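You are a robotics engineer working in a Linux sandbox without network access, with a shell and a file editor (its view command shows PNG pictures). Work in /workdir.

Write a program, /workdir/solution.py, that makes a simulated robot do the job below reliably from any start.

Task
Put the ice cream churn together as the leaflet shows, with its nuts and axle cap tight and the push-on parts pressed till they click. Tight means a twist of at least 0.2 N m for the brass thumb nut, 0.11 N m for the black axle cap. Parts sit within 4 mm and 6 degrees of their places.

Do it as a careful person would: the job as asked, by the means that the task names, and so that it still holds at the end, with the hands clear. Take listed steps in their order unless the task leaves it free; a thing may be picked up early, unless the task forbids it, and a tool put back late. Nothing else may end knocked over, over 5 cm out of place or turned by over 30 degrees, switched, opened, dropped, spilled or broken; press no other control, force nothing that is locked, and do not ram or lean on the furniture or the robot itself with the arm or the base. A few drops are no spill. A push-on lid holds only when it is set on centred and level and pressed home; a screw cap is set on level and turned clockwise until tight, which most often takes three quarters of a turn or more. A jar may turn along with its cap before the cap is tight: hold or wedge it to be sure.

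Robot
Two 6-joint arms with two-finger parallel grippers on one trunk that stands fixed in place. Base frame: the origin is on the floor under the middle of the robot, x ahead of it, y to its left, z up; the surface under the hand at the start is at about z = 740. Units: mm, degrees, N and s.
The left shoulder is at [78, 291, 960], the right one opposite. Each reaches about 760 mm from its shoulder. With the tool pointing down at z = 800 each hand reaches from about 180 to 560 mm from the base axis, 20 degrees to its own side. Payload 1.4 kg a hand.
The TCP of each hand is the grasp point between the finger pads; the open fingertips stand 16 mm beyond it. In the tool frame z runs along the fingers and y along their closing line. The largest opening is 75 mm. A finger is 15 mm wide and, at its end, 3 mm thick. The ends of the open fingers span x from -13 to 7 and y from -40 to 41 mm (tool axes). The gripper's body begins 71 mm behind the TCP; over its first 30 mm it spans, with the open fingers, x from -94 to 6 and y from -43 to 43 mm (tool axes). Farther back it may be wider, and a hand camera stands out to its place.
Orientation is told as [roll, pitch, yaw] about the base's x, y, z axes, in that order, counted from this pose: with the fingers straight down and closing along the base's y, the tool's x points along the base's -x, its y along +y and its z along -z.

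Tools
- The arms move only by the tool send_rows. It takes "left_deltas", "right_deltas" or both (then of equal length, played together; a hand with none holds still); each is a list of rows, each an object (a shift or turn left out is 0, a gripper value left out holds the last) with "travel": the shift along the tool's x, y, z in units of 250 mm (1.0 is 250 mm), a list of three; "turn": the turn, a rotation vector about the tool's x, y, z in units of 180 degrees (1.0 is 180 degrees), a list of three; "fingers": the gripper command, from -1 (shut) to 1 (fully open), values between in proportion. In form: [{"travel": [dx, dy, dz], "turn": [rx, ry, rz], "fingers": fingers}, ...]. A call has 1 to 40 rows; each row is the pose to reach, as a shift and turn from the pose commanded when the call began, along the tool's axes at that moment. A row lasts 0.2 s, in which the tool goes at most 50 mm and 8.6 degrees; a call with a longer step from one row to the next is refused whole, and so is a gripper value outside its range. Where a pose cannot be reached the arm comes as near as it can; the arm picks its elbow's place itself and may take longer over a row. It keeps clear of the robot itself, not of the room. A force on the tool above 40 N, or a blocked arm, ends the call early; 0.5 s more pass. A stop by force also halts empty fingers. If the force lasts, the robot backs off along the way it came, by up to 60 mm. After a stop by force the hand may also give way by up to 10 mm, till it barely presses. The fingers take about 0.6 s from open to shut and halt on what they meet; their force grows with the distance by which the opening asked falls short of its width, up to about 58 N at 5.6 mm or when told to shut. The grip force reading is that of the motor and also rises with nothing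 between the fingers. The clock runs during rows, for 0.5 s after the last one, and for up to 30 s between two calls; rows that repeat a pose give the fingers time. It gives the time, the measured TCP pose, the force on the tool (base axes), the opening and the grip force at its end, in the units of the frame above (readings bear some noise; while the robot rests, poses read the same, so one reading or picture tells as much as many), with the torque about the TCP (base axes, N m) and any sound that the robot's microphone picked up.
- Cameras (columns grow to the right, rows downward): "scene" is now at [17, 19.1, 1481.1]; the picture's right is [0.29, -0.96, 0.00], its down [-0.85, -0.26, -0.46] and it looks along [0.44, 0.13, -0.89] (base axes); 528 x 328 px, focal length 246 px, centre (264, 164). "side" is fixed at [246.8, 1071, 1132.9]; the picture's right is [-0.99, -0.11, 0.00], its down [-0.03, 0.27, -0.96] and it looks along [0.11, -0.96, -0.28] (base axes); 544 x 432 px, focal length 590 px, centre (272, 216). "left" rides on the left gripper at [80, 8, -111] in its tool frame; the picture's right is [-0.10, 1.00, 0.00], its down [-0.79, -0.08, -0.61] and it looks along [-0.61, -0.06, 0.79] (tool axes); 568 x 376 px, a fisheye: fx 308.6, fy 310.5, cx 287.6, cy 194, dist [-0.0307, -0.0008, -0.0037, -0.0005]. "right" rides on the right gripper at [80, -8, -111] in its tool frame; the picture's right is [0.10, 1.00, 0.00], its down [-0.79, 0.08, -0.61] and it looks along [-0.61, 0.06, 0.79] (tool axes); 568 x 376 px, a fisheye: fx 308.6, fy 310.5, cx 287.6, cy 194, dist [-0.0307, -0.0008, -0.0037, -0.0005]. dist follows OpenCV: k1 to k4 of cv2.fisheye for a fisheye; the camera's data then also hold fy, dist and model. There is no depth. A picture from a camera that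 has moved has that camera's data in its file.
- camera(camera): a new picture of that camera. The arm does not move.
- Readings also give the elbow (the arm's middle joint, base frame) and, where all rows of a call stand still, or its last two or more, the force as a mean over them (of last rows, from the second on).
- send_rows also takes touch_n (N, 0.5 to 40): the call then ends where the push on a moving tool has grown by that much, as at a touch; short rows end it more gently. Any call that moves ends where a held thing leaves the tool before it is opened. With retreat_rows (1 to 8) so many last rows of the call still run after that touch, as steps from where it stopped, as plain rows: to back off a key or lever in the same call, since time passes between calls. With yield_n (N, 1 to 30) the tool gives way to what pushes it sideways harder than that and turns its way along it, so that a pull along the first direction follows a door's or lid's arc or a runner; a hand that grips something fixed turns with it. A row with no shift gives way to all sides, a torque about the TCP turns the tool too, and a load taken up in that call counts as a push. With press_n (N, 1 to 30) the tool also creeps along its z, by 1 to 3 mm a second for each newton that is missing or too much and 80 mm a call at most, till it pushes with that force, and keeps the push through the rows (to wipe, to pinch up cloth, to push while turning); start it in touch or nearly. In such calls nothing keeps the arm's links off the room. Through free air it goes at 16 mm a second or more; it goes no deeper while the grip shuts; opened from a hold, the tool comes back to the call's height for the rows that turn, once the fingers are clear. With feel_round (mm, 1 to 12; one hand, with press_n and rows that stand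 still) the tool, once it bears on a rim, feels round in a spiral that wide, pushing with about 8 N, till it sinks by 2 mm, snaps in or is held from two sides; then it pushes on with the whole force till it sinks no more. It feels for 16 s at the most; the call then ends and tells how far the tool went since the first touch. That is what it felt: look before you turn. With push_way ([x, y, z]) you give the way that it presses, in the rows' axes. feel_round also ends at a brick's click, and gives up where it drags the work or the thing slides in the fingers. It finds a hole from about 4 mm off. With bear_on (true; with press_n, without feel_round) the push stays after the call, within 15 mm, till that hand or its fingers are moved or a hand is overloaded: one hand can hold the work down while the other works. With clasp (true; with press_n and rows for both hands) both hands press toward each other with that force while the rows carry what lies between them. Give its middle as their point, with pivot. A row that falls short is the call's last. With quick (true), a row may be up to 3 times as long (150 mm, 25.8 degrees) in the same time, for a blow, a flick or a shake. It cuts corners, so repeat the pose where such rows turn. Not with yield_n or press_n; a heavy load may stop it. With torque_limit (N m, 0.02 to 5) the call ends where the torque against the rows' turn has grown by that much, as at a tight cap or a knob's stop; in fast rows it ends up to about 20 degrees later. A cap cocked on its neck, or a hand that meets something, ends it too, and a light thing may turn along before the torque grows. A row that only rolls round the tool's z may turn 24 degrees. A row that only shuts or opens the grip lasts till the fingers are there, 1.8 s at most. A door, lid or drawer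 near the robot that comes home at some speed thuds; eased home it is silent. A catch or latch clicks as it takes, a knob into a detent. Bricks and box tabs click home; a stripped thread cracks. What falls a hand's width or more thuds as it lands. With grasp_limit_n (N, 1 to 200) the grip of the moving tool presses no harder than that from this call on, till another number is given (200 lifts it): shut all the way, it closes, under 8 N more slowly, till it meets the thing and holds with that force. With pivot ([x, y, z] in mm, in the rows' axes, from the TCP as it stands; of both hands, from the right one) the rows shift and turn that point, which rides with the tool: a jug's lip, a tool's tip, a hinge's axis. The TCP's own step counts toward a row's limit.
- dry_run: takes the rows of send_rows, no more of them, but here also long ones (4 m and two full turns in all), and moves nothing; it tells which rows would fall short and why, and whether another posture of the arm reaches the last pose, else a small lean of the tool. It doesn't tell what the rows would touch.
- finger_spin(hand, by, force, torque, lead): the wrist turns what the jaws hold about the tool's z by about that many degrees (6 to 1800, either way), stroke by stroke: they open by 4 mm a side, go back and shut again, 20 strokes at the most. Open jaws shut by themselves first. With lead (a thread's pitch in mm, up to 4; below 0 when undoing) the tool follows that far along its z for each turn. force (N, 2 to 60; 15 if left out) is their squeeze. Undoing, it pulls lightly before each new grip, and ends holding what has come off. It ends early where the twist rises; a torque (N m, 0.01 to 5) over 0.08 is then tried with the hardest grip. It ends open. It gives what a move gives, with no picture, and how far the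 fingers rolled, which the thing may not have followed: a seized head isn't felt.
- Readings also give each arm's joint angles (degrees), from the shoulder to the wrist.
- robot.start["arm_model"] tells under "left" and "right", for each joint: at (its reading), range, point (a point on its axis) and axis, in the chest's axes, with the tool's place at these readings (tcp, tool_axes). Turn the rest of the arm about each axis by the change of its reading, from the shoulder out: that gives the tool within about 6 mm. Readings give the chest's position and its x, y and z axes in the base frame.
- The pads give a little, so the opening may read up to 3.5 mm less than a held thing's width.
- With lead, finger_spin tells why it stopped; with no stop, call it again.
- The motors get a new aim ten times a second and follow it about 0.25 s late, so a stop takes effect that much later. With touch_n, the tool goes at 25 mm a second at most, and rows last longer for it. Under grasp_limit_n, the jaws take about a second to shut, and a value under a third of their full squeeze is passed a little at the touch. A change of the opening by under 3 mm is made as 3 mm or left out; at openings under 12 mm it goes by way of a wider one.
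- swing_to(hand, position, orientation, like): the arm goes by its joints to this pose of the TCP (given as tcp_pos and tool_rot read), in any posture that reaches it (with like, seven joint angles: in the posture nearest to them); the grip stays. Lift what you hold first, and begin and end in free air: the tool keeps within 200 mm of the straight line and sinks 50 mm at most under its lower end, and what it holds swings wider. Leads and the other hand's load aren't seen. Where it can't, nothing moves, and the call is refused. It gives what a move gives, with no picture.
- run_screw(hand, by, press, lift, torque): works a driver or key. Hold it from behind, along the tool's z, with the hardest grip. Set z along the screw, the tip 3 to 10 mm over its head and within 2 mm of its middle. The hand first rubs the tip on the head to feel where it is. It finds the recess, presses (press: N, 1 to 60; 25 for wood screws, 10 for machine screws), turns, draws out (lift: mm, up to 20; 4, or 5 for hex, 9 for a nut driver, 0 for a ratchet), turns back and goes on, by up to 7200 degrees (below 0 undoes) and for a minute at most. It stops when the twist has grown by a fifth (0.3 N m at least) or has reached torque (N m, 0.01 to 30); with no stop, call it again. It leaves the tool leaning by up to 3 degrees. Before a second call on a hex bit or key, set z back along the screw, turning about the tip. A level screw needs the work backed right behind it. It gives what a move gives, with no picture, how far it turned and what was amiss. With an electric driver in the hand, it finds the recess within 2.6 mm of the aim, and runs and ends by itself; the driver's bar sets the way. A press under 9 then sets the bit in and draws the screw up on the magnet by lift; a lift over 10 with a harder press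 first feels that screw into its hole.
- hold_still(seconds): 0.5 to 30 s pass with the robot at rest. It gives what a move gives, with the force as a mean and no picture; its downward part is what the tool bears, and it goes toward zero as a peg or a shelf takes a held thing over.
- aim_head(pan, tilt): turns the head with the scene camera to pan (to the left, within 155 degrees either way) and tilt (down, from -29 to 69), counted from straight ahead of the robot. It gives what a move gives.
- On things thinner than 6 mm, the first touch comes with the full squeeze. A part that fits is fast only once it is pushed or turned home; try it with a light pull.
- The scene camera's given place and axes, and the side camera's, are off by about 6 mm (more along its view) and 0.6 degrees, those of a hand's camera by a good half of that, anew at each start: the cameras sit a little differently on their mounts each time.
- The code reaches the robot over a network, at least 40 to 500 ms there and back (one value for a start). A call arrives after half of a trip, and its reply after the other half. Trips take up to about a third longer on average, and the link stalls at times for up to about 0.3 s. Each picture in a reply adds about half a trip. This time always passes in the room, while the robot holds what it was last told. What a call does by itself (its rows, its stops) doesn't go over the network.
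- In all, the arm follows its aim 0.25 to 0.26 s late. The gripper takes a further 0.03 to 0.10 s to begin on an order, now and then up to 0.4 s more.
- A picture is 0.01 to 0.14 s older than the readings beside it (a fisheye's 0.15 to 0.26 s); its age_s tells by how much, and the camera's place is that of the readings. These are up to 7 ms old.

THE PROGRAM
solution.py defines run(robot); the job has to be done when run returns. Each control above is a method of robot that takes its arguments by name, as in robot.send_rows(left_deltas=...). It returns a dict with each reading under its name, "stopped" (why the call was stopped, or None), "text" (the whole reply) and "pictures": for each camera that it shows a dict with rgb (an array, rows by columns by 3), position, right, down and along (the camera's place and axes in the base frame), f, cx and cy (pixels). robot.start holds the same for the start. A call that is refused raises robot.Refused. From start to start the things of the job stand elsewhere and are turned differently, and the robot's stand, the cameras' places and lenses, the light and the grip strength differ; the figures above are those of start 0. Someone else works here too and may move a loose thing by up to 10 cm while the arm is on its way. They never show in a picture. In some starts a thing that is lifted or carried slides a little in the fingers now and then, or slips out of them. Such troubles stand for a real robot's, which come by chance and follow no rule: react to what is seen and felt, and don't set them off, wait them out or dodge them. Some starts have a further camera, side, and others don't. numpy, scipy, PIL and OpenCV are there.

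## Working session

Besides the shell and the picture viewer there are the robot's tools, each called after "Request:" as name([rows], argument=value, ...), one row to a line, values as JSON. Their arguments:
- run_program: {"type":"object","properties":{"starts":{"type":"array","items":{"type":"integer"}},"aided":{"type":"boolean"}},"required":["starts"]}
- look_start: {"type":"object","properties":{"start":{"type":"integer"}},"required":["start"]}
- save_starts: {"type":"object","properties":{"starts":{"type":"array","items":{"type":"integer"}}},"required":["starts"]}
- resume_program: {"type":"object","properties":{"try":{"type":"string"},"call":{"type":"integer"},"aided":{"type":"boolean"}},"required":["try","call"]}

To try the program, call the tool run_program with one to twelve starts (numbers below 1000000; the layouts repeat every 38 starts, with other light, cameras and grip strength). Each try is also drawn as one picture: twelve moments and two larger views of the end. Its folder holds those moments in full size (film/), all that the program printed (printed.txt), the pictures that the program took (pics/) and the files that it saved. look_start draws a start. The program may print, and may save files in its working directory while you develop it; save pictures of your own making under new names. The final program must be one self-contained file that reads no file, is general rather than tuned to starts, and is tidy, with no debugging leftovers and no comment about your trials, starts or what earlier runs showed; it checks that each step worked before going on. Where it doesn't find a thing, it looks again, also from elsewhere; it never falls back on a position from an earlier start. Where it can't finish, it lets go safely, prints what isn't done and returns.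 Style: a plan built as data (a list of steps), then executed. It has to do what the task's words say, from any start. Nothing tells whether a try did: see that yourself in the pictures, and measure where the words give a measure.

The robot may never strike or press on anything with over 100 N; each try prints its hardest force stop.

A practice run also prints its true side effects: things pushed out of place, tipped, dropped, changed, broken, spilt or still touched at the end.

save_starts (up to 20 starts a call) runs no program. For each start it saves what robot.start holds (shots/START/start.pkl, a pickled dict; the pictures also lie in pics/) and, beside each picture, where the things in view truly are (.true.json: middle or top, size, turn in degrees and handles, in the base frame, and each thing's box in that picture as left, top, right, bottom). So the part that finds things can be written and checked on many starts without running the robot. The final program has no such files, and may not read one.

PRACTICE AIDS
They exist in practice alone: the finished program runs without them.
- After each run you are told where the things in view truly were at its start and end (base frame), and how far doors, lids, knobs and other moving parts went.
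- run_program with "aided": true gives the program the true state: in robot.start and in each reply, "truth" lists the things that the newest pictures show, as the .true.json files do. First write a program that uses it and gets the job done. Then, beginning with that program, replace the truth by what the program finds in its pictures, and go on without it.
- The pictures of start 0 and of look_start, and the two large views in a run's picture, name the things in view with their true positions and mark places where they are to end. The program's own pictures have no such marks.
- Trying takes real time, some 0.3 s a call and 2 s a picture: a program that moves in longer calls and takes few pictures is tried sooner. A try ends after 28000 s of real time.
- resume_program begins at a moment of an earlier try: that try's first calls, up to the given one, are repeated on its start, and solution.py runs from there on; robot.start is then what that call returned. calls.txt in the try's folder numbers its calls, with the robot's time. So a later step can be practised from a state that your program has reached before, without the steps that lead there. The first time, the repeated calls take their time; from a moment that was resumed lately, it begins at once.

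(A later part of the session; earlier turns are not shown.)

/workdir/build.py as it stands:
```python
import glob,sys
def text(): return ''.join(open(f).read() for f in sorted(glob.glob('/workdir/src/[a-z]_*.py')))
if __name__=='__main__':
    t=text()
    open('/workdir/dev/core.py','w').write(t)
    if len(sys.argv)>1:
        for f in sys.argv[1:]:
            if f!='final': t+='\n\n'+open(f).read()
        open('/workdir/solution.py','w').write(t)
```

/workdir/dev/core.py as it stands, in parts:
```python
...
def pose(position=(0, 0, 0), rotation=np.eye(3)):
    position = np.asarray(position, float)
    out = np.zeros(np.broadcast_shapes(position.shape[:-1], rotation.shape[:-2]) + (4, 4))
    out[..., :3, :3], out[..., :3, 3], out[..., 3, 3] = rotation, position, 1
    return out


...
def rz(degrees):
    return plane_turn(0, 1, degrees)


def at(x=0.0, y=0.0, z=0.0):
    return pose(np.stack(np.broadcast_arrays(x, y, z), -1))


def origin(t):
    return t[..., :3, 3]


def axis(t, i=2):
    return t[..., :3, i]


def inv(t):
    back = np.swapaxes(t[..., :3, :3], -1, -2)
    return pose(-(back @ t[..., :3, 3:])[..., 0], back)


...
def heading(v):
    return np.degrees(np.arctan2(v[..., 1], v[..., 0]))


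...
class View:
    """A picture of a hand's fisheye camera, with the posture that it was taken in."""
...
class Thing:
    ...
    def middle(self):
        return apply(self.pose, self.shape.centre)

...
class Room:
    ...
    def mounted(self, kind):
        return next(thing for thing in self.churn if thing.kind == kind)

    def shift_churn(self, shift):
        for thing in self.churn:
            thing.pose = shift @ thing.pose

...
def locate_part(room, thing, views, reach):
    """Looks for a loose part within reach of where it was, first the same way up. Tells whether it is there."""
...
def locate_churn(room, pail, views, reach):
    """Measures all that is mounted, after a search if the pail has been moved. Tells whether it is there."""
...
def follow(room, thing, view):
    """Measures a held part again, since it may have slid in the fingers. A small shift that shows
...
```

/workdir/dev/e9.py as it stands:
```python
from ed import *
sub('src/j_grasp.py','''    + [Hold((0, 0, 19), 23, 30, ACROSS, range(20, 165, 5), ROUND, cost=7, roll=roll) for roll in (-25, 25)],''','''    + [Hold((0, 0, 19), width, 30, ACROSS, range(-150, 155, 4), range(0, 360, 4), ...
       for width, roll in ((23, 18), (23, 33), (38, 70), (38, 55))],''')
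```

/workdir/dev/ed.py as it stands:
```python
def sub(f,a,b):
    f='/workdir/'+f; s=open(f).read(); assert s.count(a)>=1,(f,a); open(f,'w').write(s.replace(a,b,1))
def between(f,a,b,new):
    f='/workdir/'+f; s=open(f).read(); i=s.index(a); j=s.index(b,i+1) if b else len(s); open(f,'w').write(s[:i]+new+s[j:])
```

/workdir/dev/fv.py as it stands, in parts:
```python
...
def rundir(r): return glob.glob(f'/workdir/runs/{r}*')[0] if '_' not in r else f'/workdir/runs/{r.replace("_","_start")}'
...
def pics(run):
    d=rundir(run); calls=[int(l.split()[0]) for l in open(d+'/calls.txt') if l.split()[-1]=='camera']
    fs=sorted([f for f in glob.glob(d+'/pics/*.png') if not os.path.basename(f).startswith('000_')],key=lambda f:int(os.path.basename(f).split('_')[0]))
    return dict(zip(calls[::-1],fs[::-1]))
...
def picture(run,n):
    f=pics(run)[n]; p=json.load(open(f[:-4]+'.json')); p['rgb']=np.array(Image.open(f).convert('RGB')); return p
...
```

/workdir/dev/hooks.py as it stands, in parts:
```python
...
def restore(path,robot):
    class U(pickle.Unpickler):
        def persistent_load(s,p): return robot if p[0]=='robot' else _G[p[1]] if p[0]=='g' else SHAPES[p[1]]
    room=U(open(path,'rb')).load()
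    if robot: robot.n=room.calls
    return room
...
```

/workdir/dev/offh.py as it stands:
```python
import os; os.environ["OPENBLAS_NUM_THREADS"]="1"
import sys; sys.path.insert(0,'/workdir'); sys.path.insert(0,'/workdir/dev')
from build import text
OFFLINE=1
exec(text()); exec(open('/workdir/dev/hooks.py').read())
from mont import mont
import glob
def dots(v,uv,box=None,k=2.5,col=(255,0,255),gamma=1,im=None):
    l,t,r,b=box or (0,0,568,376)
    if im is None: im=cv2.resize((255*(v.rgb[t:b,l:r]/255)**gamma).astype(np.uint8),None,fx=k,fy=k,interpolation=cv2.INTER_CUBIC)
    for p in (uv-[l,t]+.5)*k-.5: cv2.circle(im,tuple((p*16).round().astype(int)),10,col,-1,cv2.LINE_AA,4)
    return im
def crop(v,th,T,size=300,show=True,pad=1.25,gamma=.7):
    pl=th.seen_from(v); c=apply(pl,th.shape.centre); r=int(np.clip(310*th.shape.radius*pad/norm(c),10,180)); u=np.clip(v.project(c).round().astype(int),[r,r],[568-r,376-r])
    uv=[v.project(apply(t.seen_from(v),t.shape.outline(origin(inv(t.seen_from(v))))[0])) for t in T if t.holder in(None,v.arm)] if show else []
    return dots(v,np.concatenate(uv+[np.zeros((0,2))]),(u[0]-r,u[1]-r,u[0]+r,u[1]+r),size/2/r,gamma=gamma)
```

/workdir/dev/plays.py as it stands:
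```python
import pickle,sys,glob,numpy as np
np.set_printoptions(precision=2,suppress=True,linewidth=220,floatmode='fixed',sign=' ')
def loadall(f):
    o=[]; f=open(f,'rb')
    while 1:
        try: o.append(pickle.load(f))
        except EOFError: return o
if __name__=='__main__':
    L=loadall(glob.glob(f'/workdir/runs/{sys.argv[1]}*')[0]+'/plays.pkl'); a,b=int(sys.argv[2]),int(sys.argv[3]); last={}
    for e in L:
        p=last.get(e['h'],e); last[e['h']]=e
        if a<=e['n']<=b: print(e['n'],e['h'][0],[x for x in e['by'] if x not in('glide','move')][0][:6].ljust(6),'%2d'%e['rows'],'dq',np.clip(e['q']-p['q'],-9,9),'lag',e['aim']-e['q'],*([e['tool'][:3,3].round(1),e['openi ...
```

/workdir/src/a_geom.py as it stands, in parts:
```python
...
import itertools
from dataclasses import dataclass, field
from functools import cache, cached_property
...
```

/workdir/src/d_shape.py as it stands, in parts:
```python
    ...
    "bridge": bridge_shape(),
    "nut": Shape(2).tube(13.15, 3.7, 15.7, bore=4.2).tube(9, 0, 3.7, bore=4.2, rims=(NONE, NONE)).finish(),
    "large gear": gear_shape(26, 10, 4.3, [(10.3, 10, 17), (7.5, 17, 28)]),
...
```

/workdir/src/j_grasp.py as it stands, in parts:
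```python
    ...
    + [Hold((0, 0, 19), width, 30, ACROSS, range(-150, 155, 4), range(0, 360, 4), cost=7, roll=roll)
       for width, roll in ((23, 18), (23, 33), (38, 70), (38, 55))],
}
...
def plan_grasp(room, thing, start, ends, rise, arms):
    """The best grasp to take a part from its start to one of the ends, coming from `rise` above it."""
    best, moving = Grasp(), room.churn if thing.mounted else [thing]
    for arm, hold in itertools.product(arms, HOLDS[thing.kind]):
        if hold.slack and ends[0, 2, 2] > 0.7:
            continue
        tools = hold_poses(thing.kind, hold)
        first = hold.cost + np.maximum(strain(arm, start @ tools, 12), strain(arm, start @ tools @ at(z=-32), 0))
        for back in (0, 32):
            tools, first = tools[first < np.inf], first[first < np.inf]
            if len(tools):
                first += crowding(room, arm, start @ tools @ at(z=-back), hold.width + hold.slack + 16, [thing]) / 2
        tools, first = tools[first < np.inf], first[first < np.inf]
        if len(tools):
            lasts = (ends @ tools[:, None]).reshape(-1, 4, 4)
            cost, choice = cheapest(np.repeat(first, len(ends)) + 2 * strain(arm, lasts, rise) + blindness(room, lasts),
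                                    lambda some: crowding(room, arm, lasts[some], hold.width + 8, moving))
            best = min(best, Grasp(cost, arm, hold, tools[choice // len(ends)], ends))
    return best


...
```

```bash
cd /workdir/dev; cat > e10.py <<'E'
from ed import *
sub('src/j_grasp.py','((23, 18), (23, 33),','((23, 33),')
sub('src/j_grasp.py','if hold.slack and ends[0, 2, 2] > 0.7:','if hold.cost > best.cost or hold.slack and ends[0, 2, 2] > 0.7:')
E
python3 e10.py; cat > lint.py <<'E'
import ast,builtins,sys,re,collections
sys.path.insert(0,'/workdir'); from build import text
import symtable
t=text(); top=symtable.symtable(t,'s','exec'); G={s.get_name() for s in top.get_symbols() if s.is_assigned() or s.is_imported() or s.is_namespace()}
def walk(tb):
    for s in tb.get_symbols():
        if s.is_global() and s.get_name() not in G and not hasattr(builtins,s.get_name()): print('undefined',s.get_name(),'in',tb.get_name())
        if tb.get_type()=='function' and s.is_local() and not s.is_referenced() and s.get_name() not in('_','self') and not any(s.get_name() in c.get_identifiers() for c in tb.get_children()) and s.get_name()[0]!='.': print('unused',s.get_name(),'in',tb.get_name())
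    for c in tb.get_children(): walk(c)
walk(top); W=collections.Counter(re.findall(r'\w+',t))
for n in ast.walk(ast.parse(t)):
    if isinstance(n,(ast.FunctionDef,ast.ClassDef)) and W[n.name]<2 and n.name[:2]!='__': print('never used',n.name)
for g in G:
    if W[g]<2: print('never used',g)
print([ (i+1,len(l)) for i,l in enumerate(t.split('\n')) if len(l)>120].__len__(),'long lines')
E
python3 lint.py; cat > t29.py <<'E'
from fv import *
def roomat(run,n):
    f=max([f for f in glob.glob(rundir(run)+'/s*.pkl') if int(os.path.basename(f)[1:-4])<=n],key=lambda f:int(os.path.basename(f)[1:-4])); room=restore(f,None)
    for t in room.things: t.hints=[]
    return room
def viewsat(run,room,ns):
    P=loadall(rundir(run)+'/plays.pkl'); V=[]
    for n in ns:
        L=[e for e in P if e['n']<n]; e=L[-1]; a=[a for a in room.arms if a.name==e['h']][0]; a.q=e['q']; a.opening=e['opening']; a.drift=np.eye(4); a.swing=np.sign(e['q'][0]-[x for x in L if x['h']==e['h']][-2]['q'][0]); V.append(View(a,picture(run,n)))
    return V
if __name__=='__main__':
    run='031_29'; ns=sorted(pics(run))
    for d in ((0,0,0),(3,2,2),(8,-5,5),(40,30,35)):
        room=roomat(run,727); V=viewsat(run,room,[n for n in ns if n<=727][-3:]); p=room.mounted('pail'); room.shift_churn(at(*d[:2])@p.pose@rz(d[2])@inv(p.pose)); c=time.time()
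        print(locate_churn(room,p,V,200),[(t.kind,t.middle.round(1),round(t.match,2)) for t in room.churn],heading(axis(p.pose,0)),time.time()-c)
    room=roomat(run,383); V=viewsat(run,room,[n for n in ns if n<=391][-3:]); th=[t for t in room.things if t.kind=='nut'][0]; print(locate_part(room,th,V,90),th.middle)
    for run,n0,n1 in (('031_5',98,170),('031_29',401,424),('031_0',547,600),('031_29',203,226)):
        room=roomat(run,n0); th=[t for t in room.things if t.holder][0]
        for n in [n for n in sorted(pics(run)) if n0-3<=n<=n1]:
            follow(room,th,viewsat(run,room,[n])[0]); print(n,origin(th.pose),round(th.match,2))
E
python3 t29.py
```

```text
unused point in joint_torques
unused force in joint_torques
unused moment in joint_torques
unused q in camera_slopes
unused swing in camera_slopes
unused points in calibrate_mount
unused directions in calibrate_mount
unused reach in calibrate_mount
unused others in likely_moves
unused rest in glide
unused marks in glide
unused lags in move
unused opening in hand_balls
unused z in hand_balls
unused robot in __init__
unused things in others
unused gap in route
unused arm in strain
unused kinds in align
never used field
never used UPSIDE_DOWN
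14 long lines
True [('pail', array([ 400.70,    6.80,  814.50]), 0.56), ('bridge', array([ 401.30,    7.80,  894.50]), 0.55), ('nut', array([ 345.70,   78.40,  886.70]), 0.54), ('lid', array([ 399.80,    7.90,  856.10]), 0.65), ('can', array([ 400.00,    7.50,  799.80]), 0.37), ('dasher', array([ 399.70,    9.00,  823.80]), 0.44)] 127.58961608845497 0.9199573993682861
True [('pail', array([ 400.70,    6.80,  814.50]), 0.56), ('bridge', array([ 401.30,    7.80,  894.50]), 0.55), ('nut', array([ 345.70,   78.40,  886.80]), 0.53), ('lid', array([ 399.80,    7.90,  856.10]), 0.64), ('can', array([ 400.00,    7.50,  799.70]), 0.38), ('dasher', array([ 399.70,    9.00,  823.80]), 0.44)] 127.60579107919611 0.905400276184082
True [('pail', array([ 400.80,    6.80,  814.50]), 0.56), ('bridge', array([ 401.30,    7.80,  894.50]), 0.55), ('nut', array([ 345.70,   78.30,  886.80]), 0.53), ('lid', array([ 399.90,    7.80,  856.10]), 0.64), ('can', array([ 400.10,    7.50,  799.70]), 0.37), ('dasher', array([ 399.80,    8.90,  823.80]), 0.46)] 127.5969663862165 2.155001163482666
True [('pail', array([ 400.70,    6.90,  814.50]), 0.56), ('bridge', array([ 401.30,    7.80,  894.50]), 0.55), ('nut', array([ 345.70,   78.40,  886.70]), 0.53), ('lid', array([ 399.80,    7.90,  856.10]), 0.65), ('can', array([ 400.00,    7.50,  799.80]), 0.37), ('dasher', array([ 399.70,    9.00,  823.80]), 0.44)] 127.59515355869114 1.9235763549804688
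True [ 255.23 -281.97  757.53]
97 [ 21.16  41.68  99.40] 0.43
101 [ 21.01  41.62  99.44] 0.53
113 [ 21.08  41.63  99.32] 0.68
123 [ 21.14  41.75  99.22] 0.67
131 [ 21.07  41.64  99.31] 0.68
141 [ 21.13  41.78  99.21] 0.68
151 [ 21.16  41.79  99.15] 0.69
160 [ 21.06  41.79  99.19] 0.68
166 [ 21.06  41.84  99.13] 0.68
400 [-1.31 -0.06 18.22] 0.34
404 [-0.96  0.15 18.32] 0.36
413 [-0.81  0.10 18.39] 0.36
423 [-1.06  0.20 18.40] 0.33
546 [-6.00  0.16 18.06] 0.53
550 [-5.52  0.20 18.34] 0.49
559 [-5.59  0.21 18.30] 0.51
568 [-5.72  0.20 18.23] 0.51
578 [-5.78  0.13 18.21] 0.55
588 [-5.82  0.18 18.18] 0.54
598 [-5.97  0.17 18.10] 0.47
202 [  4.11   0.19  26.46] 0.59
206 [  4.31   0.25  26.56] 0.47
214 [  4.24   0.23  26.54] 0.58
225 [  4.19   0.24  26.56] 0.65
```

```bash
cd /workdir; sed -i 's/tube(13.15, 3.7, 15.7, bore=4.2).tube(9, 0, 3.7,/tube(13.15, 4.6, 16.6, bore=4.2).tube(9, 0, 4.6,/' src/d_shape.py; sed -i 's/from dataclasses import dataclass, field/from dataclasses import dataclass/' src/a_geom.py; python3 build.py dev/hooks.py dev/main.py; python3 -c "import solution"; df -h /workdir | tail -1
```

```text
/dev/vda        252G  3.3G   78G   5% /
```

Request:
run_program(starts=[0,4,8,12,15,19,24,27,34,37], aided=true)

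```text
start 0: the program ran to its end; ended at 502 s after 278 calls; force stops 0; side effects: none; picture: runs/032_start0/film.png
truly, at the start (base frame, mm): wooden churn pail middle [435.0, 212.0, 815.0], turned 180.0 degrees; cream can middle [455.0, 529.0, 798.0], turned -80.0 degrees; white dasher middle [475.0, 411.0, 817.0], turned -80.0 degrees; can lid middle [369.0, 453.0, 759.0], turned -80.0 degrees; green gear bridge middle [236.0, 437.0, 775.0], turned -81.0 degrees; large yellow gear middle [225.0, -57.0, 762.0], turned -121.0 degrees; brass thumb nut middle [210.0, -155.0, 755.0], turned -62.0 degrees; brass thumb nut middle [261.0, -257.0, 750.0], turned -64.0 degrees; small orange gear middle [453.0, -222.0, 753.0], turned 143.0 degrees; clear gear cover middle [312.0, -157.0, 757.0], turned 85.0 degrees; green crank middle [392.0, -75.0, 760.0], turned 2.0 degrees; black axle cap middle [395.0, -182.0, 756.0], turned -88.0 degrees; red crank grip middle [594.0, -170.0, 752.0], turned -159.0 degrees; blue gear board middle [338.0, -124.0, 745.0], turned -88.0 degrees; grey can board middle [376.0, 454.0, 747.0], turned -80.0 degrees; churn leaflet middle [707.0, 176.0, 873.0], turned -79.0 degrees
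truly, at the end (base frame, mm): wooden churn pail middle [294.0, 176.0, 815.0], turned -127.0 degrees; cream can middle [293.0, 177.0, 800.0], turned -63.0 degrees; white dasher middle [292.0, 177.0, 823.0], turned -83.0 degrees; can lid middle [293.0, 176.0, 855.0], turned -105.0 degrees; green gear bridge middle [236.0, 437.0, 775.0], turned -81.0 degrees; large yellow gear middle [225.0, -57.0, 762.0], turned -121.0 degrees; brass thumb nut middle [210.0, -155.0, 755.0], turned -62.0 degrees; brass thumb nut middle [261.0, -257.0, 750.0], turned -64.0 degrees; small orange gear middle [453.0, -222.0, 753.0], turned 143.0 degrees; clear gear cover middle [312.0, -157.0, 757.0], turned 85.0 degrees; green crank middle [392.0, -75.0, 760.0], turned 2.0 degrees; black axle cap middle [395.0, -182.0, 756.0], turned -88.0 degrees; red crank grip middle [594.0, -170.0, 752.0], turned -159.0 degrees; blue gear board middle [338.0, -124.0, 745.0], turned -88.0 degrees; churn leaflet middle [707.0, 176.0, 873.0], turned -79.0 degrees; grey can board middle [376.0, 454.0, 747.0], turned -80.0 degrees
lid: the lid is not on its seat
f(*a,**k)
  File "solution.py", line 890, in search
    poses = np.concatenate([chart.guesses(kind, rest, known) for rest in rests])
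                            ~~~~~~~~~~~~~^^^^^^^^^^^^^^^^^^^
  File "solution.py", line 855, in guesses
    points, directions = sketch(kind, np.int32(np.round(2 * rest[2, :3]) + 2) @ [25, 5, 1])
                         ~~~~~~^^^^^^^^^^^^^^^^^^^^^^^^^^^^^^^^^^^^^^^^^^^^^^^^^^^^^^^^^^^^
  File "solution.py", line 758, in sketch
    return np.float32(edges[:, np.int32(np.arange(64) * 0.618034 % 1 * edges.shape[1])])
                      ~~~~~^^^^^^^^^^^^^^^^^^^^^^^^^^^^^^^^^^^^^^^^^^^^^^^^^^^^^^^^^^^^
IndexError: index 0 is out of bounds for axis 1 with size 0

start 4: the program ran to its end; ended at 2852 s after 1543 calls; force stops 0; side effects: churn grip on the floor; picture: runs/032_start4/film.png
truly, at the start (base frame, mm): wooden churn pail middle [525.0, 164.0, 815.0], turned -7.0 degrees; cream can middle [624.0, 487.0, 798.0], turned -92.0 degrees; white dasher middle [778.0, 451.0, 809.0], turned 123.0 degrees; can lid middle [569.0, 359.0, 759.0], turned -9.0 degrees; green gear bridge middle [434.0, 473.0, 777.0], turned 174.0 degrees; large yellow gear middle [526.0, -39.0, 762.0], turned 103.0 degrees; brass thumb nut middle [455.0, -188.0, 755.0], turned 172.0 degrees; brass thumb nut middle [458.0, -38.0, 755.0], turned 131.0 degrees; small orange gear middle [438.0, -250.0, 753.0], turned 85.0 degrees; clear gear cover middle [530.0, -161.0, 757.0], turned -77.0 degrees; green crank middle [587.0, -68.0, 760.0], turned 13.0 degrees; black axle cap middle [447.0, -92.0, 756.0], turned -124.0 degrees; red crank grip middle [647.0, -10.0, 759.0], turned -45.0 degrees; grey can board middle [532.0, 430.0, 747.0], turned -92.0 degrees; blue gear board middle [545.0, -126.0, 745.0], turned -77.0 degrees
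truly, at the end (base frame, mm): wooden churn pail middle [431.0, 102.0, 815.0], turned 32.0 degrees; cream can middle [431.0, 103.0, 800.0], turned -163.0 degrees; white dasher middle [430.0, 101.0, 823.0], turned 122.0 degrees; can lid middle [430.0, 102.0, 855.0], turned -45.0 degrees; green gear bridge middle [430.0, 102.0, 895.0], turned -148.0 degrees; large yellow gear middle [400.0, 82.0, 896.0], turned 97.0 degrees; brass thumb nut middle [507.0, 150.0, 885.0], turned -128.0 degrees; brass thumb nut middle [356.0, 53.0, 885.0], turned 124.0 degrees; small orange gear middle [430.0, 101.0, 887.0], turned -157.0 degrees; clear gear cover middle [412.0, 90.0, 888.0], turned -148.0 degrees; green crank middle [385.0, 107.0, 910.0], turned -148.0 degrees; black axle cap middle [400.0, 82.0, 919.0], turned -133.0 degrees; grey can board middle [532.0, 430.0, 747.0], turned -92.0 degrees
can: the fingers did not get to the can
crank: the crank has moved
grip: the grip is nowhere to be seen
grip: the grip is nowhere to be seen
grip: the grip is nowhere to be seen
grip: the grip is nowhere to be seen
grip: the grip is nowhere to be seen
grip: the grip is nowhere to be seen
Stopped: the grip could not be fitted. Not done: grip.

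start 8: the program ran to its end; ended at 2158 s after 1105 calls; force stops 0; side effects: none; picture: runs/032_start8/film.png
truly, at the start (base frame, mm): wooden churn pail middle [494.0, 108.0, 815.0], turned 178.0 degrees; cream can middle [724.0, 468.0, 790.0], turned -33.0 degrees; white dasher middle [577.0, 276.0, 810.0], turned -96.0 degrees; can lid middle [472.0, 422.0, 759.0], turned -81.0 degrees; green gear bridge middle [381.0, 408.0, 780.0], turned -81.0 degrees; large yellow gear middle [443.0, -121.0, 762.0], turned -49.0 degrees; brass thumb nut middle [376.0, -146.0, 755.0], turned -81.0 degrees; brass thumb nut middle [386.0, -210.0, 755.0], turned -81.0 degrees; small orange gear middle [365.0, -281.0, 753.0], turned 134.0 degrees; clear gear cover middle [469.0, -233.0, 757.0], turned -81.0 degrees; green crank middle [532.0, -144.0, 760.0], turned 9.0 degrees; black axle cap middle [550.0, -249.0, 756.0], turned -81.0 degrees; red crank grip middle [691.0, -113.0, 751.0], turned -9.0 degrees; blue gear board middle [486.0, -198.0, 745.0], turned -81.0 degrees; grey can board middle [480.0, 424.0, 747.0], turned -81.0 degrees
truly, at the end (base frame, mm): wooden churn pail middle [383.0, 69.0, 815.0], turned -157.0 degrees; cream can middle [382.0, 68.0, 800.0], turned -45.0 degrees; white dasher middle [381.0, 67.0, 823.0], turned -134.0 degrees; can lid middle [382.0, 66.0, 855.0], turned -135.0 degrees; green gear bridge middle [382.0, 69.0, 895.0], turned -157.0 degrees; large yellow gear middle [349.0, 55.0, 896.0], turned -31.0 degrees; brass thumb nut middle [466.0, 103.0, 885.0], turned -22.0 degrees; brass thumb nut middle [300.0, 34.0, 885.0], turned -20.0 degrees; small orange gear middle [381.0, 67.0, 887.0],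 turned -100.0 degrees; clear gear cover middle [362.0, 60.0, 888.0], turned -157.0 degrees; green crank middle [335.0, 80.0, 910.0], turned -151.0 degrees; black axle cap middle [349.0, 55.0, 919.0], turned 8.0 degrees; red crank grip middle [320.0, 109.0, 927.0], turned -113.0 degrees; grey can board middle [480.0, 424.0, 747.0], turned -81.0 degrees
The churn is put together.

start 12: the program ran to its end; ended at 1973 s after 1069 calls; force stops 0; side effects: none; picture: runs/032_start12/film.png
truly, at the start (base frame, mm): wooden churn pail middle [526.0, 41.0, 815.0], turned -49.0 degrees; cream can middle [515.0, 391.0, 798.0], turned -88.0 degrees; white dasher middle [656.0, 286.0, 809.0], turned -105.0 degrees; can lid middle [419.0, 328.0, 759.0], turned -88.0 degrees; green gear bridge middle [327.0, 325.0, 780.0], turned -88.0 degrees; large yellow gear middle [366.0, -202.0, 762.0], turned 168.0 degrees; brass thumb nut middle [285.0, -254.0, 750.0], turned 159.0 degrees; brass thumb nut middle [401.0, -350.0, 755.0], turned -139.0 degrees; small orange gear middle [358.0, -299.0, 753.0], turned 165.0 degrees; clear gear cover middle [498.0, -360.0, 757.0], turned -179.0 degrees; green crank middle [500.0, -229.0, 760.0], turned 0.0 degrees; black axle cap middle [573.0, -372.0, 756.0], turned -13.0 degrees; red crank grip middle [648.0, -168.0, 751.0], turned 103.0 degrees; blue gear board middle [445.0, -275.0, 745.0], turned -90.0 degrees; grey can board middle [427.0, 328.0, 747.0], turned -88.0 degrees
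truly, at the end (base frame, mm): wooden churn pail middle [371.0, -8.0, 815.0], turned -51.0 degrees; cream can middle [370.0, -7.0, 800.0], turned -147.0 degrees; white dasher middle [369.0, -6.0, 823.0], turned 174.0 degrees; can lid middle [370.0, -6.0, 855.0], turned -87.0 degrees; green gear bridge middle [371.0, -6.0, 895.0], turned 129.0 degrees; large yellow gear middle [348.0, 22.0, 896.0], turned 130.0 degrees; brass thumb nut middle [427.0, -78.0, 885.0], turned 62.0 degrees; brass thumb nut middle [314.0, 62.0, 885.0], turned 79.0 degrees; small orange gear middle [369.0, -6.0, 887.0], turned -54.0 degrees; clear gear cover middle [357.0, 11.0, 888.0], turned 129.0 degrees; green crank middle [370.0, 41.0, 910.0], turned 132.0 degrees; black axle cap middle [348.0, 22.0, 919.0], turned 74.0 degrees; red crank grip middle [393.0, 63.0, 927.0], turned -167.0 degrees; grey can board middle [427.0, 328.0, 747.0], turned -88.0 degrees; blue gear board middle [445.0, -275.0, 745.0], turned -90.0 degrees
The churn is put together.

start 15: the program ran to its end; ended at 2412 s after 1162 calls; force stops 0; side effects: none; picture: runs/032_start15/film.png
truly, at the start (base frame, mm): wooden churn pail middle [568.0, 202.0, 815.0], turned 123.0 degrees; cream can middle [727.0, 524.0, 795.0], turned 120.0 degrees; white dasher middle [606.0, 413.0, 817.0], turned -97.0 degrees; can lid middle [487.0, 410.0, 759.0], turned -178.0 degrees; green gear bridge middle [379.0, 374.0, 775.0], turned 82.0 degrees; large yellow gear middle [471.0, -69.0, 762.0], turned -98.0 degrees; brass thumb nut middle [361.0, -134.0, 755.0], turned 155.0 degrees; brass thumb nut middle [367.0, -185.0, 755.0], turned 74.0 degrees; small orange gear middle [545.0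, -188.0, 753.0], turned 130.0 degrees; clear gear cover middle [460.0, -168.0, 757.0], turned -98.0 degrees; green crank middle [547.0, -102.0, 760.0], turned -8.0 degrees; black axle cap middle [574.0, -249.0, 756.0], turned 56.0 degrees; red crank grip middle [702.0, -130.0, 751.0], turned -28.0 degrees; blue gear board middle [487.0, -140.0, 745.0], turned -98.0 degrees
truly, at the end (base frame, mm): wooden churn pail middle [385.0, 83.0, 815.0], turned 62.0 degrees; cream can middle [384.0, 82.0, 800.0], turned 115.0 degrees; white dasher middle [384.0, 83.0, 823.0], turned -131.0 degrees; can lid middle [384.0, 82.0, 855.0], turned 128.0 degrees; green gear bridge middle [384.0, 83.0, 895.0], turned 62.0 degrees; large yellow gear middle [402.0, 115.0, 896.0], turned 137.0 degrees; brass thumb nut middle [428.0, 162.0, 885.0], turned 7.0 degrees; brass thumb nut middle [343.0, 3.0, 885.0], turned -108.0 degrees; small orange gear middle [384.0, 83.0, 887.0], turned 158.0 degrees; clear gear cover middle [395.0, 103.0, 888.0], turned 62.0 degrees; green crank middle [547.0, -102.0, 760.0], turned -9.0 degrees; black axle cap middle [574.0, -249.0, 756.0], turned 56.0 degrees; red crank grip middle [702.0, -130.0, 751.0], turned -28.0 degrees; blue gear board middle [487.0, -140.0, 745.0], turned -98.0 degrees; grey can board middle [524.0, 484.0, 747.0], turned -97.0 degrees; churn leaflet middle [828.0, 137.0, 873.0], turned -91.0 degrees
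can: no hand can take the can to its place
lid: the lid is stuck
large gear: the fingers did not get to the large gear
crank: no hand can take the crank to its place
crank: no hand can take the crank to its place
crank: no hand can take the crank to its place
crank: no hand can take the crank to its place
crank: no hand can take the crank to its place
 arm, room.mounted("pail"), arm.q, locate_churn):
                ~~~~~~~~^^^^^^^^^^^^^^^^^^^^^^^^^^^^^^^^^^^^^^^^^^^^^^^^^^^^^^
  File "solution.py", line 1551, in seek_out
    views = room.look_at(arm, marks_of(thing), 150 + thing.shape.radius + extra, 3, like)
  File "solution.py", line 1235, in look_at
    views.append(arm.look())
                 ~~~~~~~~^^
  File "solution.py", line 2112, in g
    if before: before(*a,**k)
               ~~~~~~^^^^^^^^
  File "solution.py", line 2150, in _cap
    if _S['robot'].t>LIMIT or _S.get('troubles',0)>MAXT: raise SystemExit('dev limit')
                                                         ^^^^^^^^^^^^^^^^^^^^^^^^^^^^^
SystemExit: dev limit

start 19: the program ran to its end; ended at 3330 s after 998 calls; force stops 0; side effects: churn lid is still touched; picture: runs/032_start19/film.png
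truly, at the start (base frame, mm): wooden churn pail middle [460.0, 51.0, 815.0], turned 53.0 degrees; cream can middle [595.0, 397.0, 798.0], turned -87.0 degrees; white dasher middle [601.0, 258.0, 817.0], turned -87.0 degrees; can lid middle [471.0, 353.0, 759.0], turned 1.0 degrees; green gear bridge middle [343.0, 345.0, 772.0], turned -92.0 degrees; large yellow gear middle [377.0, -229.0, 762.0], turned -81.0 degrees; brass thumb nut middle [304.0, -235.0, 755.0], turned 133.0 degrees; brass thumb nut middle [315.0, -313.0, 755.0], turned 180.0 degrees; small orange gear middle [307.0, -383.0, 753.0], turned -33.0 degrees; clear gear cover middle [402.0, -328.0, 757.0], turned -94.0 degrees; green crank middle [484.0, -255.0, 760.0], turned -4.0 degrees; black axle cap middle [470.0, -336.0, 756.0], turned 92.0 degrees; red crank grip middle [551.0, -121.0, 751.0], turned -43.0 degrees; blue gear board middle [426.0, -298.0, 745.0], turned -94.0 degrees; grey can board middle [508.0, 333.0, 747.0], turned -87.0 degrees
truly, at the end (base frame, mm): wooden churn pail middle [349.0, -68.0, 815.0], turned 49.0 degrees; cream can middle [349.0, -68.0, 800.0], turned -174.0 degrees; white dasher middle [349.0, -69.0, 823.0], turned -109.0 degrees; can lid middle [348.0, -102.0, 908.0], turned 108.0 degrees; green gear bridge middle [343.0, 345.0, 772.0], turned -91.0 degrees; large yellow gear middle [377.0, -229.0, 762.0], turned -81.0 degrees; brass thumb nut middle [304.0, -235.0, 755.0], turned 133.0 degrees; brass thumb nut middle [315.0, -313.0, 755.0], turned 180.0 degrees; small orange gear middle [307.0, -383.0, 753.0], turned -33.0 degrees; clear gear cover middle [402.0, -328.0, 757.0], turned -94.0 degrees; green crank middle [484.0, -255.0, 760.0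], turned -4.0 degrees; black axle cap middle [470.0, -336.0, 756.0], turned 92.0 degrees; red crank grip middle [551.0, -121.0, 751.0], turned -43.0 degrees; blue gear board middle [426.0, -298.0, 745.0], turned -94.0 degrees; churn leaflet middle [755.0, -91.0, 873.0], turned -105.0 degrees; grey can board middle [508.0, 333.0, 747.0], turned -87.0 degrees
dasher: the dasher is not on its seat
lid: the churn is not where it was
lution.py", line 1794, in entries
    self.poke(place @ at(*aim[:2]) @ rz(aim[2]))
    ~~~~~~~~~^^^^^^^^^^^^^^^^^^^^^^^^^^^^^^^^^^^
  File "solution.py", line 2113, in g
    r=f(*a,**k)
  File "solution.py", line 1774, in poke
    align(self.room, arm, self.step)
    ~~~~~^^^^^^^^^^^^^^^^^^^^^^^^^^^
  File "solution.py", line 1724, in align
    view = arm.look()
  File "solution.py", line 2112, in g
    if before: before(*a,**k)
               ~~~~~~^^^^^^^^
  File "solution.py", line 2150, in _cap
    if _S['robot'].t>LIMIT or _S.get('troubles',0)>MAXT: raise SystemExit('dev limit')
                                                         ^^^^^^^^^^^^^^^^^^^^^^^^^^^^^
SystemExit: dev limit

start 24: the program ran to its end; ended at 2908 s after 926 calls; force stops 0; side effects: none; picture: runs/032_start24/film.png
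truly, at the start (base frame, mm): wooden churn pail middle [426.0, 99.0, 815.0], turned 124.0 degrees; cream can middle [643.0, 410.0, 790.0], turned -104.0 degrees; white dasher middle [540.0, 381.0, 817.0], turned -93.0 degrees; can lid middle [445.0, 446.0, 759.0], turned -93.0 degrees; green gear bridge middle [353.0, 452.0, 780.0], turned -93.0 degrees; large yellow gear middle [324.0, -102.0, 762.0], turned 62.0 degrees; brass thumb nut middle [269.0, -127.0, 755.0], turned 4.0 degrees; brass thumb nut middle [277.0, -168.0, 755.0], turned 12.0 degrees; small orange gear middle [328.0, -276.0, 753.0], turned -123.0 degrees; clear gear cover middle [393.0, -220.0, 757.0], turned -86.0 degrees; green crank middle [453.0, -111.0, 760.0], turned -174.0 degrees; black axle cap middle [479.0, -276.0, 756.0], turned -34.0 degrees; red crank grip middle [530.0, -227.0, 760.0], turned 170.0 degrees; grey can board middle [453.0, 446.0, 747.0], turned -93.0 degrees; blue gear board middle [412.0, -188.0, 745.0], turned -86.0 degrees
truly, at the end (base frame, mm): wooden churn pail middle [289.0, 45.0, 815.0], turned 125.0 degrees; cream can middle [285.0, 47.0, 809.0], turned 172.0 degrees; white dasher middle [303.0, 36.0, 823.0], turned -129.0 degrees; can lid middle [426.0, 193.0, 751.0], turned 64.0 degrees; green gear bridge middle [353.0, 452.0, 780.0], turned -93.0 degrees; large yellow gear middle [324.0, -102.0, 762.0], turned 62.0 degrees; brass thumb nut middle [269.0, -127.0, 755.0], turned 4.0 degrees; brass thumb nut middle [277.0, -168.0, 755.0], turned 12.0 degrees; small orange gear middle [328.0, -276.0, 753.0], turned -123.0 degrees; clear gear cover middle [393.0, -220.0, 757.0], turned -86.0 degrees; green crank middle [453.0, -111.0, 760.0], turned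 -174.0 degrees; black axle cap middle [479.0, -276.0, 756.0], turned -34.0 degrees; red crank grip middle [530.0, -227.0, 760.0], turned 170.0 degrees; grey can board middle [453.0, 446.0, 747.0], turned -93.0 degrees; blue gear board middle [412.0, -188.0, 745.0], turned -86.0 degrees
lid: the churn is not where it was
lid: the left arm was stopped: stopped in row 8 (left hand): the held thing left the tool; the commanded pose is now the measured one
lid: the churn is not where it was
lid: the churn is not where it was
lid: the lid does not go on
lid: the left arm was stopped: out of reach
Stopped: the lid could not be fitted. Not done: lid, bridge, nut, nut, small gear, large gear, cover, crank, cap, grip.

start 27: the program ran to its end; ended at 975 s after 457 calls; force stops 0; side effects: none; picture: runs/032_start27/film.png
truly, at the start (base frame, mm): wooden churn pail middle [561.0, -55.0, 815.0], turned -168.0 degrees; cream can middle [567.0, 337.0, 798.0], turned -92.0 degrees; white dasher middle [756.0, 241.0, 809.0], turned 66.0 degrees; can lid middle [466.0, 281.0, 759.0], turned -92.0 degrees; green gear bridge middle [374.0, 284.0, 780.0], turned -92.0 degrees; large yellow gear middle [419.0, -203.0, 762.0], turned -155.0 degrees; brass thumb nut middle [330.0, -249.0, 747.0], turned 158.0 degrees; brass thumb nut middle [584.0, -454.0, 750.0], turned 99.0 degrees; small orange gear middle [369.0, -393.0, 753.0], turned -40.0 degrees; clear gear cover middle [463.0, -336.0, 757.0], turned -98.0 degrees; green crank middle [551.0, -271.0, 760.0], turned -8.0 degrees; black axle cap middle [454.0, -407.0, 756.0], turned 177.0 degrees; red crank grip middle [610.0, -298.0, 760.0], turned -172.0 degrees; grey can board middle [474.0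, 281.0, 747.0], turned -92.0 degrees; blue gear board middle [490.0, -309.0, 745.0], turned -98.0 degrees
truly, at the end (base frame, mm): wooden churn pail middle [393.0, -6.0, 815.0], turned -166.0 degrees; cream can middle [392.0, -5.0, 800.0], turned -143.0 degrees; white dasher middle [392.0, -5.0, 823.0], turned 89.0 degrees; can lid middle [391.0, -4.0, 855.0], turned -139.0 degrees; green gear bridge middle [392.0, -6.0, 895.0], turned 14.0 degrees; large yellow gear middle [421.0, -203.0, 762.0], turned -155.0 degrees; brass thumb nut middle [330.0, -249.0, 747.0], turned 158.0 degrees; brass thumb nut middle [584.0, -454.0, 750.0], turned 98.0 degrees; small orange gear middle [370.0, -393.0, 753.0], turned -40.0 degrees; clear gear cover middle [465.0, -335.0, 757.0], turned -99.0 degrees; green crank middle [550.0, -270.0, 760.0], turned -16.0 degrees; black axle cap middle [455.0, -406.0, 756.0], turned 177.0 degrees; red crank grip middle [611.0, -297.0, 760.0], turned 124.0 degrees; blue gear board middle [491.0, -308.0, 745.0], turned -99.0 degrees; grey can board middle [474.0, 281.0, 747.0], turned -92.0 degrees
nut: the fingers did not get to the nut
nut: the fingers did not get to the nut
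nut: the fingers did not get to the nut
nut: the fingers did not get to the nut
nut: the fingers did not get to the nut
nut: the fingers did not get to the nut
Stopped: the nut could not be fitted. Not done: nut, nut, small gear, large gear, cover, crank, cap, grip.

start 34: the program ran to its end; ended at 2146 s after 1145 calls; force stops 0; side effects: none; picture: runs/032_start34/film.png
truly, at the start (base frame, mm): wooden churn pail middle [569.0, -9.0, 815.0], turned -116.0 degrees; cream can middle [637.0, 351.0, 798.0], turned -104.0 degrees; white dasher middle [614.0, 211.0, 818.0], turned -136.0 degrees; can lid middle [527.0, 316.0, 759.0], turned -104.0 degrees; green gear bridge middle [388.0, 289.0, 778.0], turned -94.0 degrees; large yellow gear middle [424.0, -231.0, 762.0], turned 32.0 degrees; brass thumb nut middle [343.0, -200.0, 755.0], turned 147.0 degrees; brass thumb nut middle [531.0, -382.0, 755.0], turned 97.0 degrees; small orange gear middle [385.0, -385.0, 753.0], turned -63.0 degrees; clear gear cover middle [456.0, -326.0, 757.0], turned -83.0 degrees; green crank middle [363.0, -291.0, 760.0], turned 8.0 degrees; black axle cap middle [521.0, -334.0, 756.0], turned -83.0 degrees; red crank grip middle [734.0, -247.0, 751.0], turned -114.0 degrees; blue gear board middle [474.0, -292.0, 745.0], turned -83.0 degrees
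truly, at the end (base frame, mm): wooden churn pail middle [383.0, 1.0, 815.0], turned -115.0 degrees; cream can middle [383.0, 2.0, 800.0], turned -124.0 degrees; white dasher middle [382.0, 2.0, 823.0], turned -176.0 degrees; can lid middle [382.0, 2.0, 855.0], turned -152.0 degrees; green gear bridge middle [383.0, 2.0, 895.0], turned 65.0 degrees; large yellow gear middle [398.0, 34.0, 896.0], turned 12.0 degrees; brass thumb nut middle [346.0, -81.0, 885.0], turned 43.0 degrees; brass thumb nut middle [421.0, 83.0, 885.0], turned 116.0 degrees; small orange gear middle [382.0, 2.0, 887.0], turned 51.0 degrees; clear gear cover middle [392.0, 22.0, 888.0], turned 65.0 degrees; green crank middle [424.0, 22.0, 910.0], turned 64.0 degrees; black axle cap middle [398.0, 34.0, 919.0], turned -43.0 degrees; red crank grip middle [734.0, -247.0, 751.0], turned -114.0 degrees; grey can board middle [535.0, 314.0, 747.0], turned -104.0 degrees; blue gear board middle [474.0, -294.0, 745.0], turned -83.0 degrees
cover: the right arm was stopped: stopped in row 5 (right hand): the held thing left the tool; the commanded pose is now the measured one
cap: no hand can take the cap to its place
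cap: the cap has moved
grip: the fingers did not get to the grip
grip: the fingers did not get to the grip
grip: the fingers did not get to the grip
grip: the fingers did not get to the grip
grip: the fingers did not get to the grip
 arm, room.mounted("pail"), arm.q, locate_churn):
                ~~~~~~~~^^^^^^^^^^^^^^^^^^^^^^^^^^^^^^^^^^^^^^^^^^^^^^^^^^^^^^
  File "solution.py", line 1551, in seek_out
    views = room.look_at(arm, marks_of(thing), 150 + thing.shape.radius + extra, 3, like)
  File "solution.py", line 1235, in look_at
    views.append(arm.look())
                 ~~~~~~~~^^
  File "solution.py", line 2112, in g
    if before: before(*a,**k)
               ~~~~~~^^^^^^^^
  File "solution.py", line 2150, in _cap
    if _S['robot'].t>LIMIT or _S.get('troubles',0)>MAXT: raise SystemExit('dev limit')
                                                         ^^^^^^^^^^^^^^^^^^^^^^^^^^^^^
SystemExit: dev limit

start 37: the program ran to its end; ended at 2731 s after 1398 calls; force stops 0; side effects: none; picture: runs/032_start37/film.png
truly, at the start (base frame, mm): wooden churn pail middle [484.0, 172.0, 815.0], turned -24.0 degrees; cream can middle [626.0, 523.0, 798.0], turned -87.0 degrees; white dasher middle [650.0, 413.0, 818.0], turned -103.0 degrees; can lid middle [531.0, 457.0, 759.0], turned -87.0 degrees; green gear bridge middle [440.0, 452.0, 780.0], turned -87.0 degrees; large yellow gear middle [470.0, -57.0, 762.0], turned -90.0 degrees; brass thumb nut middle [388.0, -29.0, 755.0], turned -84.0 degrees; brass thumb nut middle [334.0, -56.0, 750.0], turned -83.0 degrees; small orange gear middle [374.0, -117.0, 753.0], turned -92.0 degrees; clear gear cover middle [475.0, -174.0, 757.0], turned 90.0 degrees; green crank middle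 [550.0, -79.0, 760.0], turned 0.0 degrees; black axle cap middle [383.0, -228.0, 756.0], turned -65.0 degrees; red crank grip middle [694.0, -65.0, 752.0], turned 75.0 degrees; blue gear board middle [495.0, -125.0, 745.0], turned -90.0 degrees; grey can board middle [539.0, 458.0, 747.0], turned -87.0 degrees
truly, at the end (base frame, mm): wooden churn pail middle [378.0, 106.0, 815.0], turned 36.0 degrees; cream can middle [377.0, 107.0, 800.0], turned -93.0 degrees; white dasher middle [376.0, 107.0, 823.0], turned 156.0 degrees; can lid middle [376.0, 106.0, 855.0], turned -158.0 degrees; green gear bridge middle [376.0, 106.0, 895.0], turned -145.0 degrees; large yellow gear middle [347.0, 85.0, 896.0], turned -99.0 degrees; brass thumb nut middle [304.0, 54.0, 885.0], turned -96.0 degrees; brass thumb nut middle [451.0, 158.0, 885.0], turned -1.0 degrees; small orange gear middle [376.0, 107.0, 887.0], turned -107.0 degrees; clear gear cover middle [358.0, 93.0, 888.0], turned -145.0 degrees; green crank middle [330.0, 108.0, 910.0], turned -144.0 degrees; black axle cap middle [347.0, 85.0, 919.0], turned 120.0 degrees; red crank grip middle [694.0, -65.0, 752.0], turned 75.0 degrees; blue gear board middle [495.0, -125.0, 745.0], turned -90.0 degrees; grey can board middle [539.0, 458.0, 747.0], turned -87.0 degrees; churn leaflet middle [848.0, 106.0, 873.0], turned -86.0 degrees
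small gear: no hand can take the small gear to its place
small gear: no hand can take the small gear to its place
small gear: no hand can take the small gear to its place
crank: the right arm was stopped: stopped in row 6 (right hand): the arm was blocked; the commanded pose is now the measured one
grip: the fingers did not get to the grip
grip: the fingers did not get to the grip
grip: the fingers did not get to the grip
grip: the fingers did not get to the grip
 arm, room.mounted("pail"), arm.q, locate_churn):
                ~~~~~~~~^^^^^^^^^^^^^^^^^^^^^^^^^^^^^^^^^^^^^^^^^^^^^^^^^^^^^^
  File "solution.py", line 1551, in seek_out
    views = room.look_at(arm, marks_of(thing), 150 + thing.shape.radius + extra, 3, like)
  File "solution.py", line 1235, in look_at
    views.append(arm.look())
                 ~~~~~~~~^^
  File "solution.py", line 2112, in g
    if before: before(*a,**k)
               ~~~~~~^^^^^^^^
  File "solution.py", line 2150, in _cap
    if _S['robot'].t>LIMIT or _S.get('troubles',0)>MAXT: raise SystemExit('dev limit')
                                                         ^^^^^^^^^^^^^^^^^^^^^^^^^^^^^
SystemExit: dev limit
```

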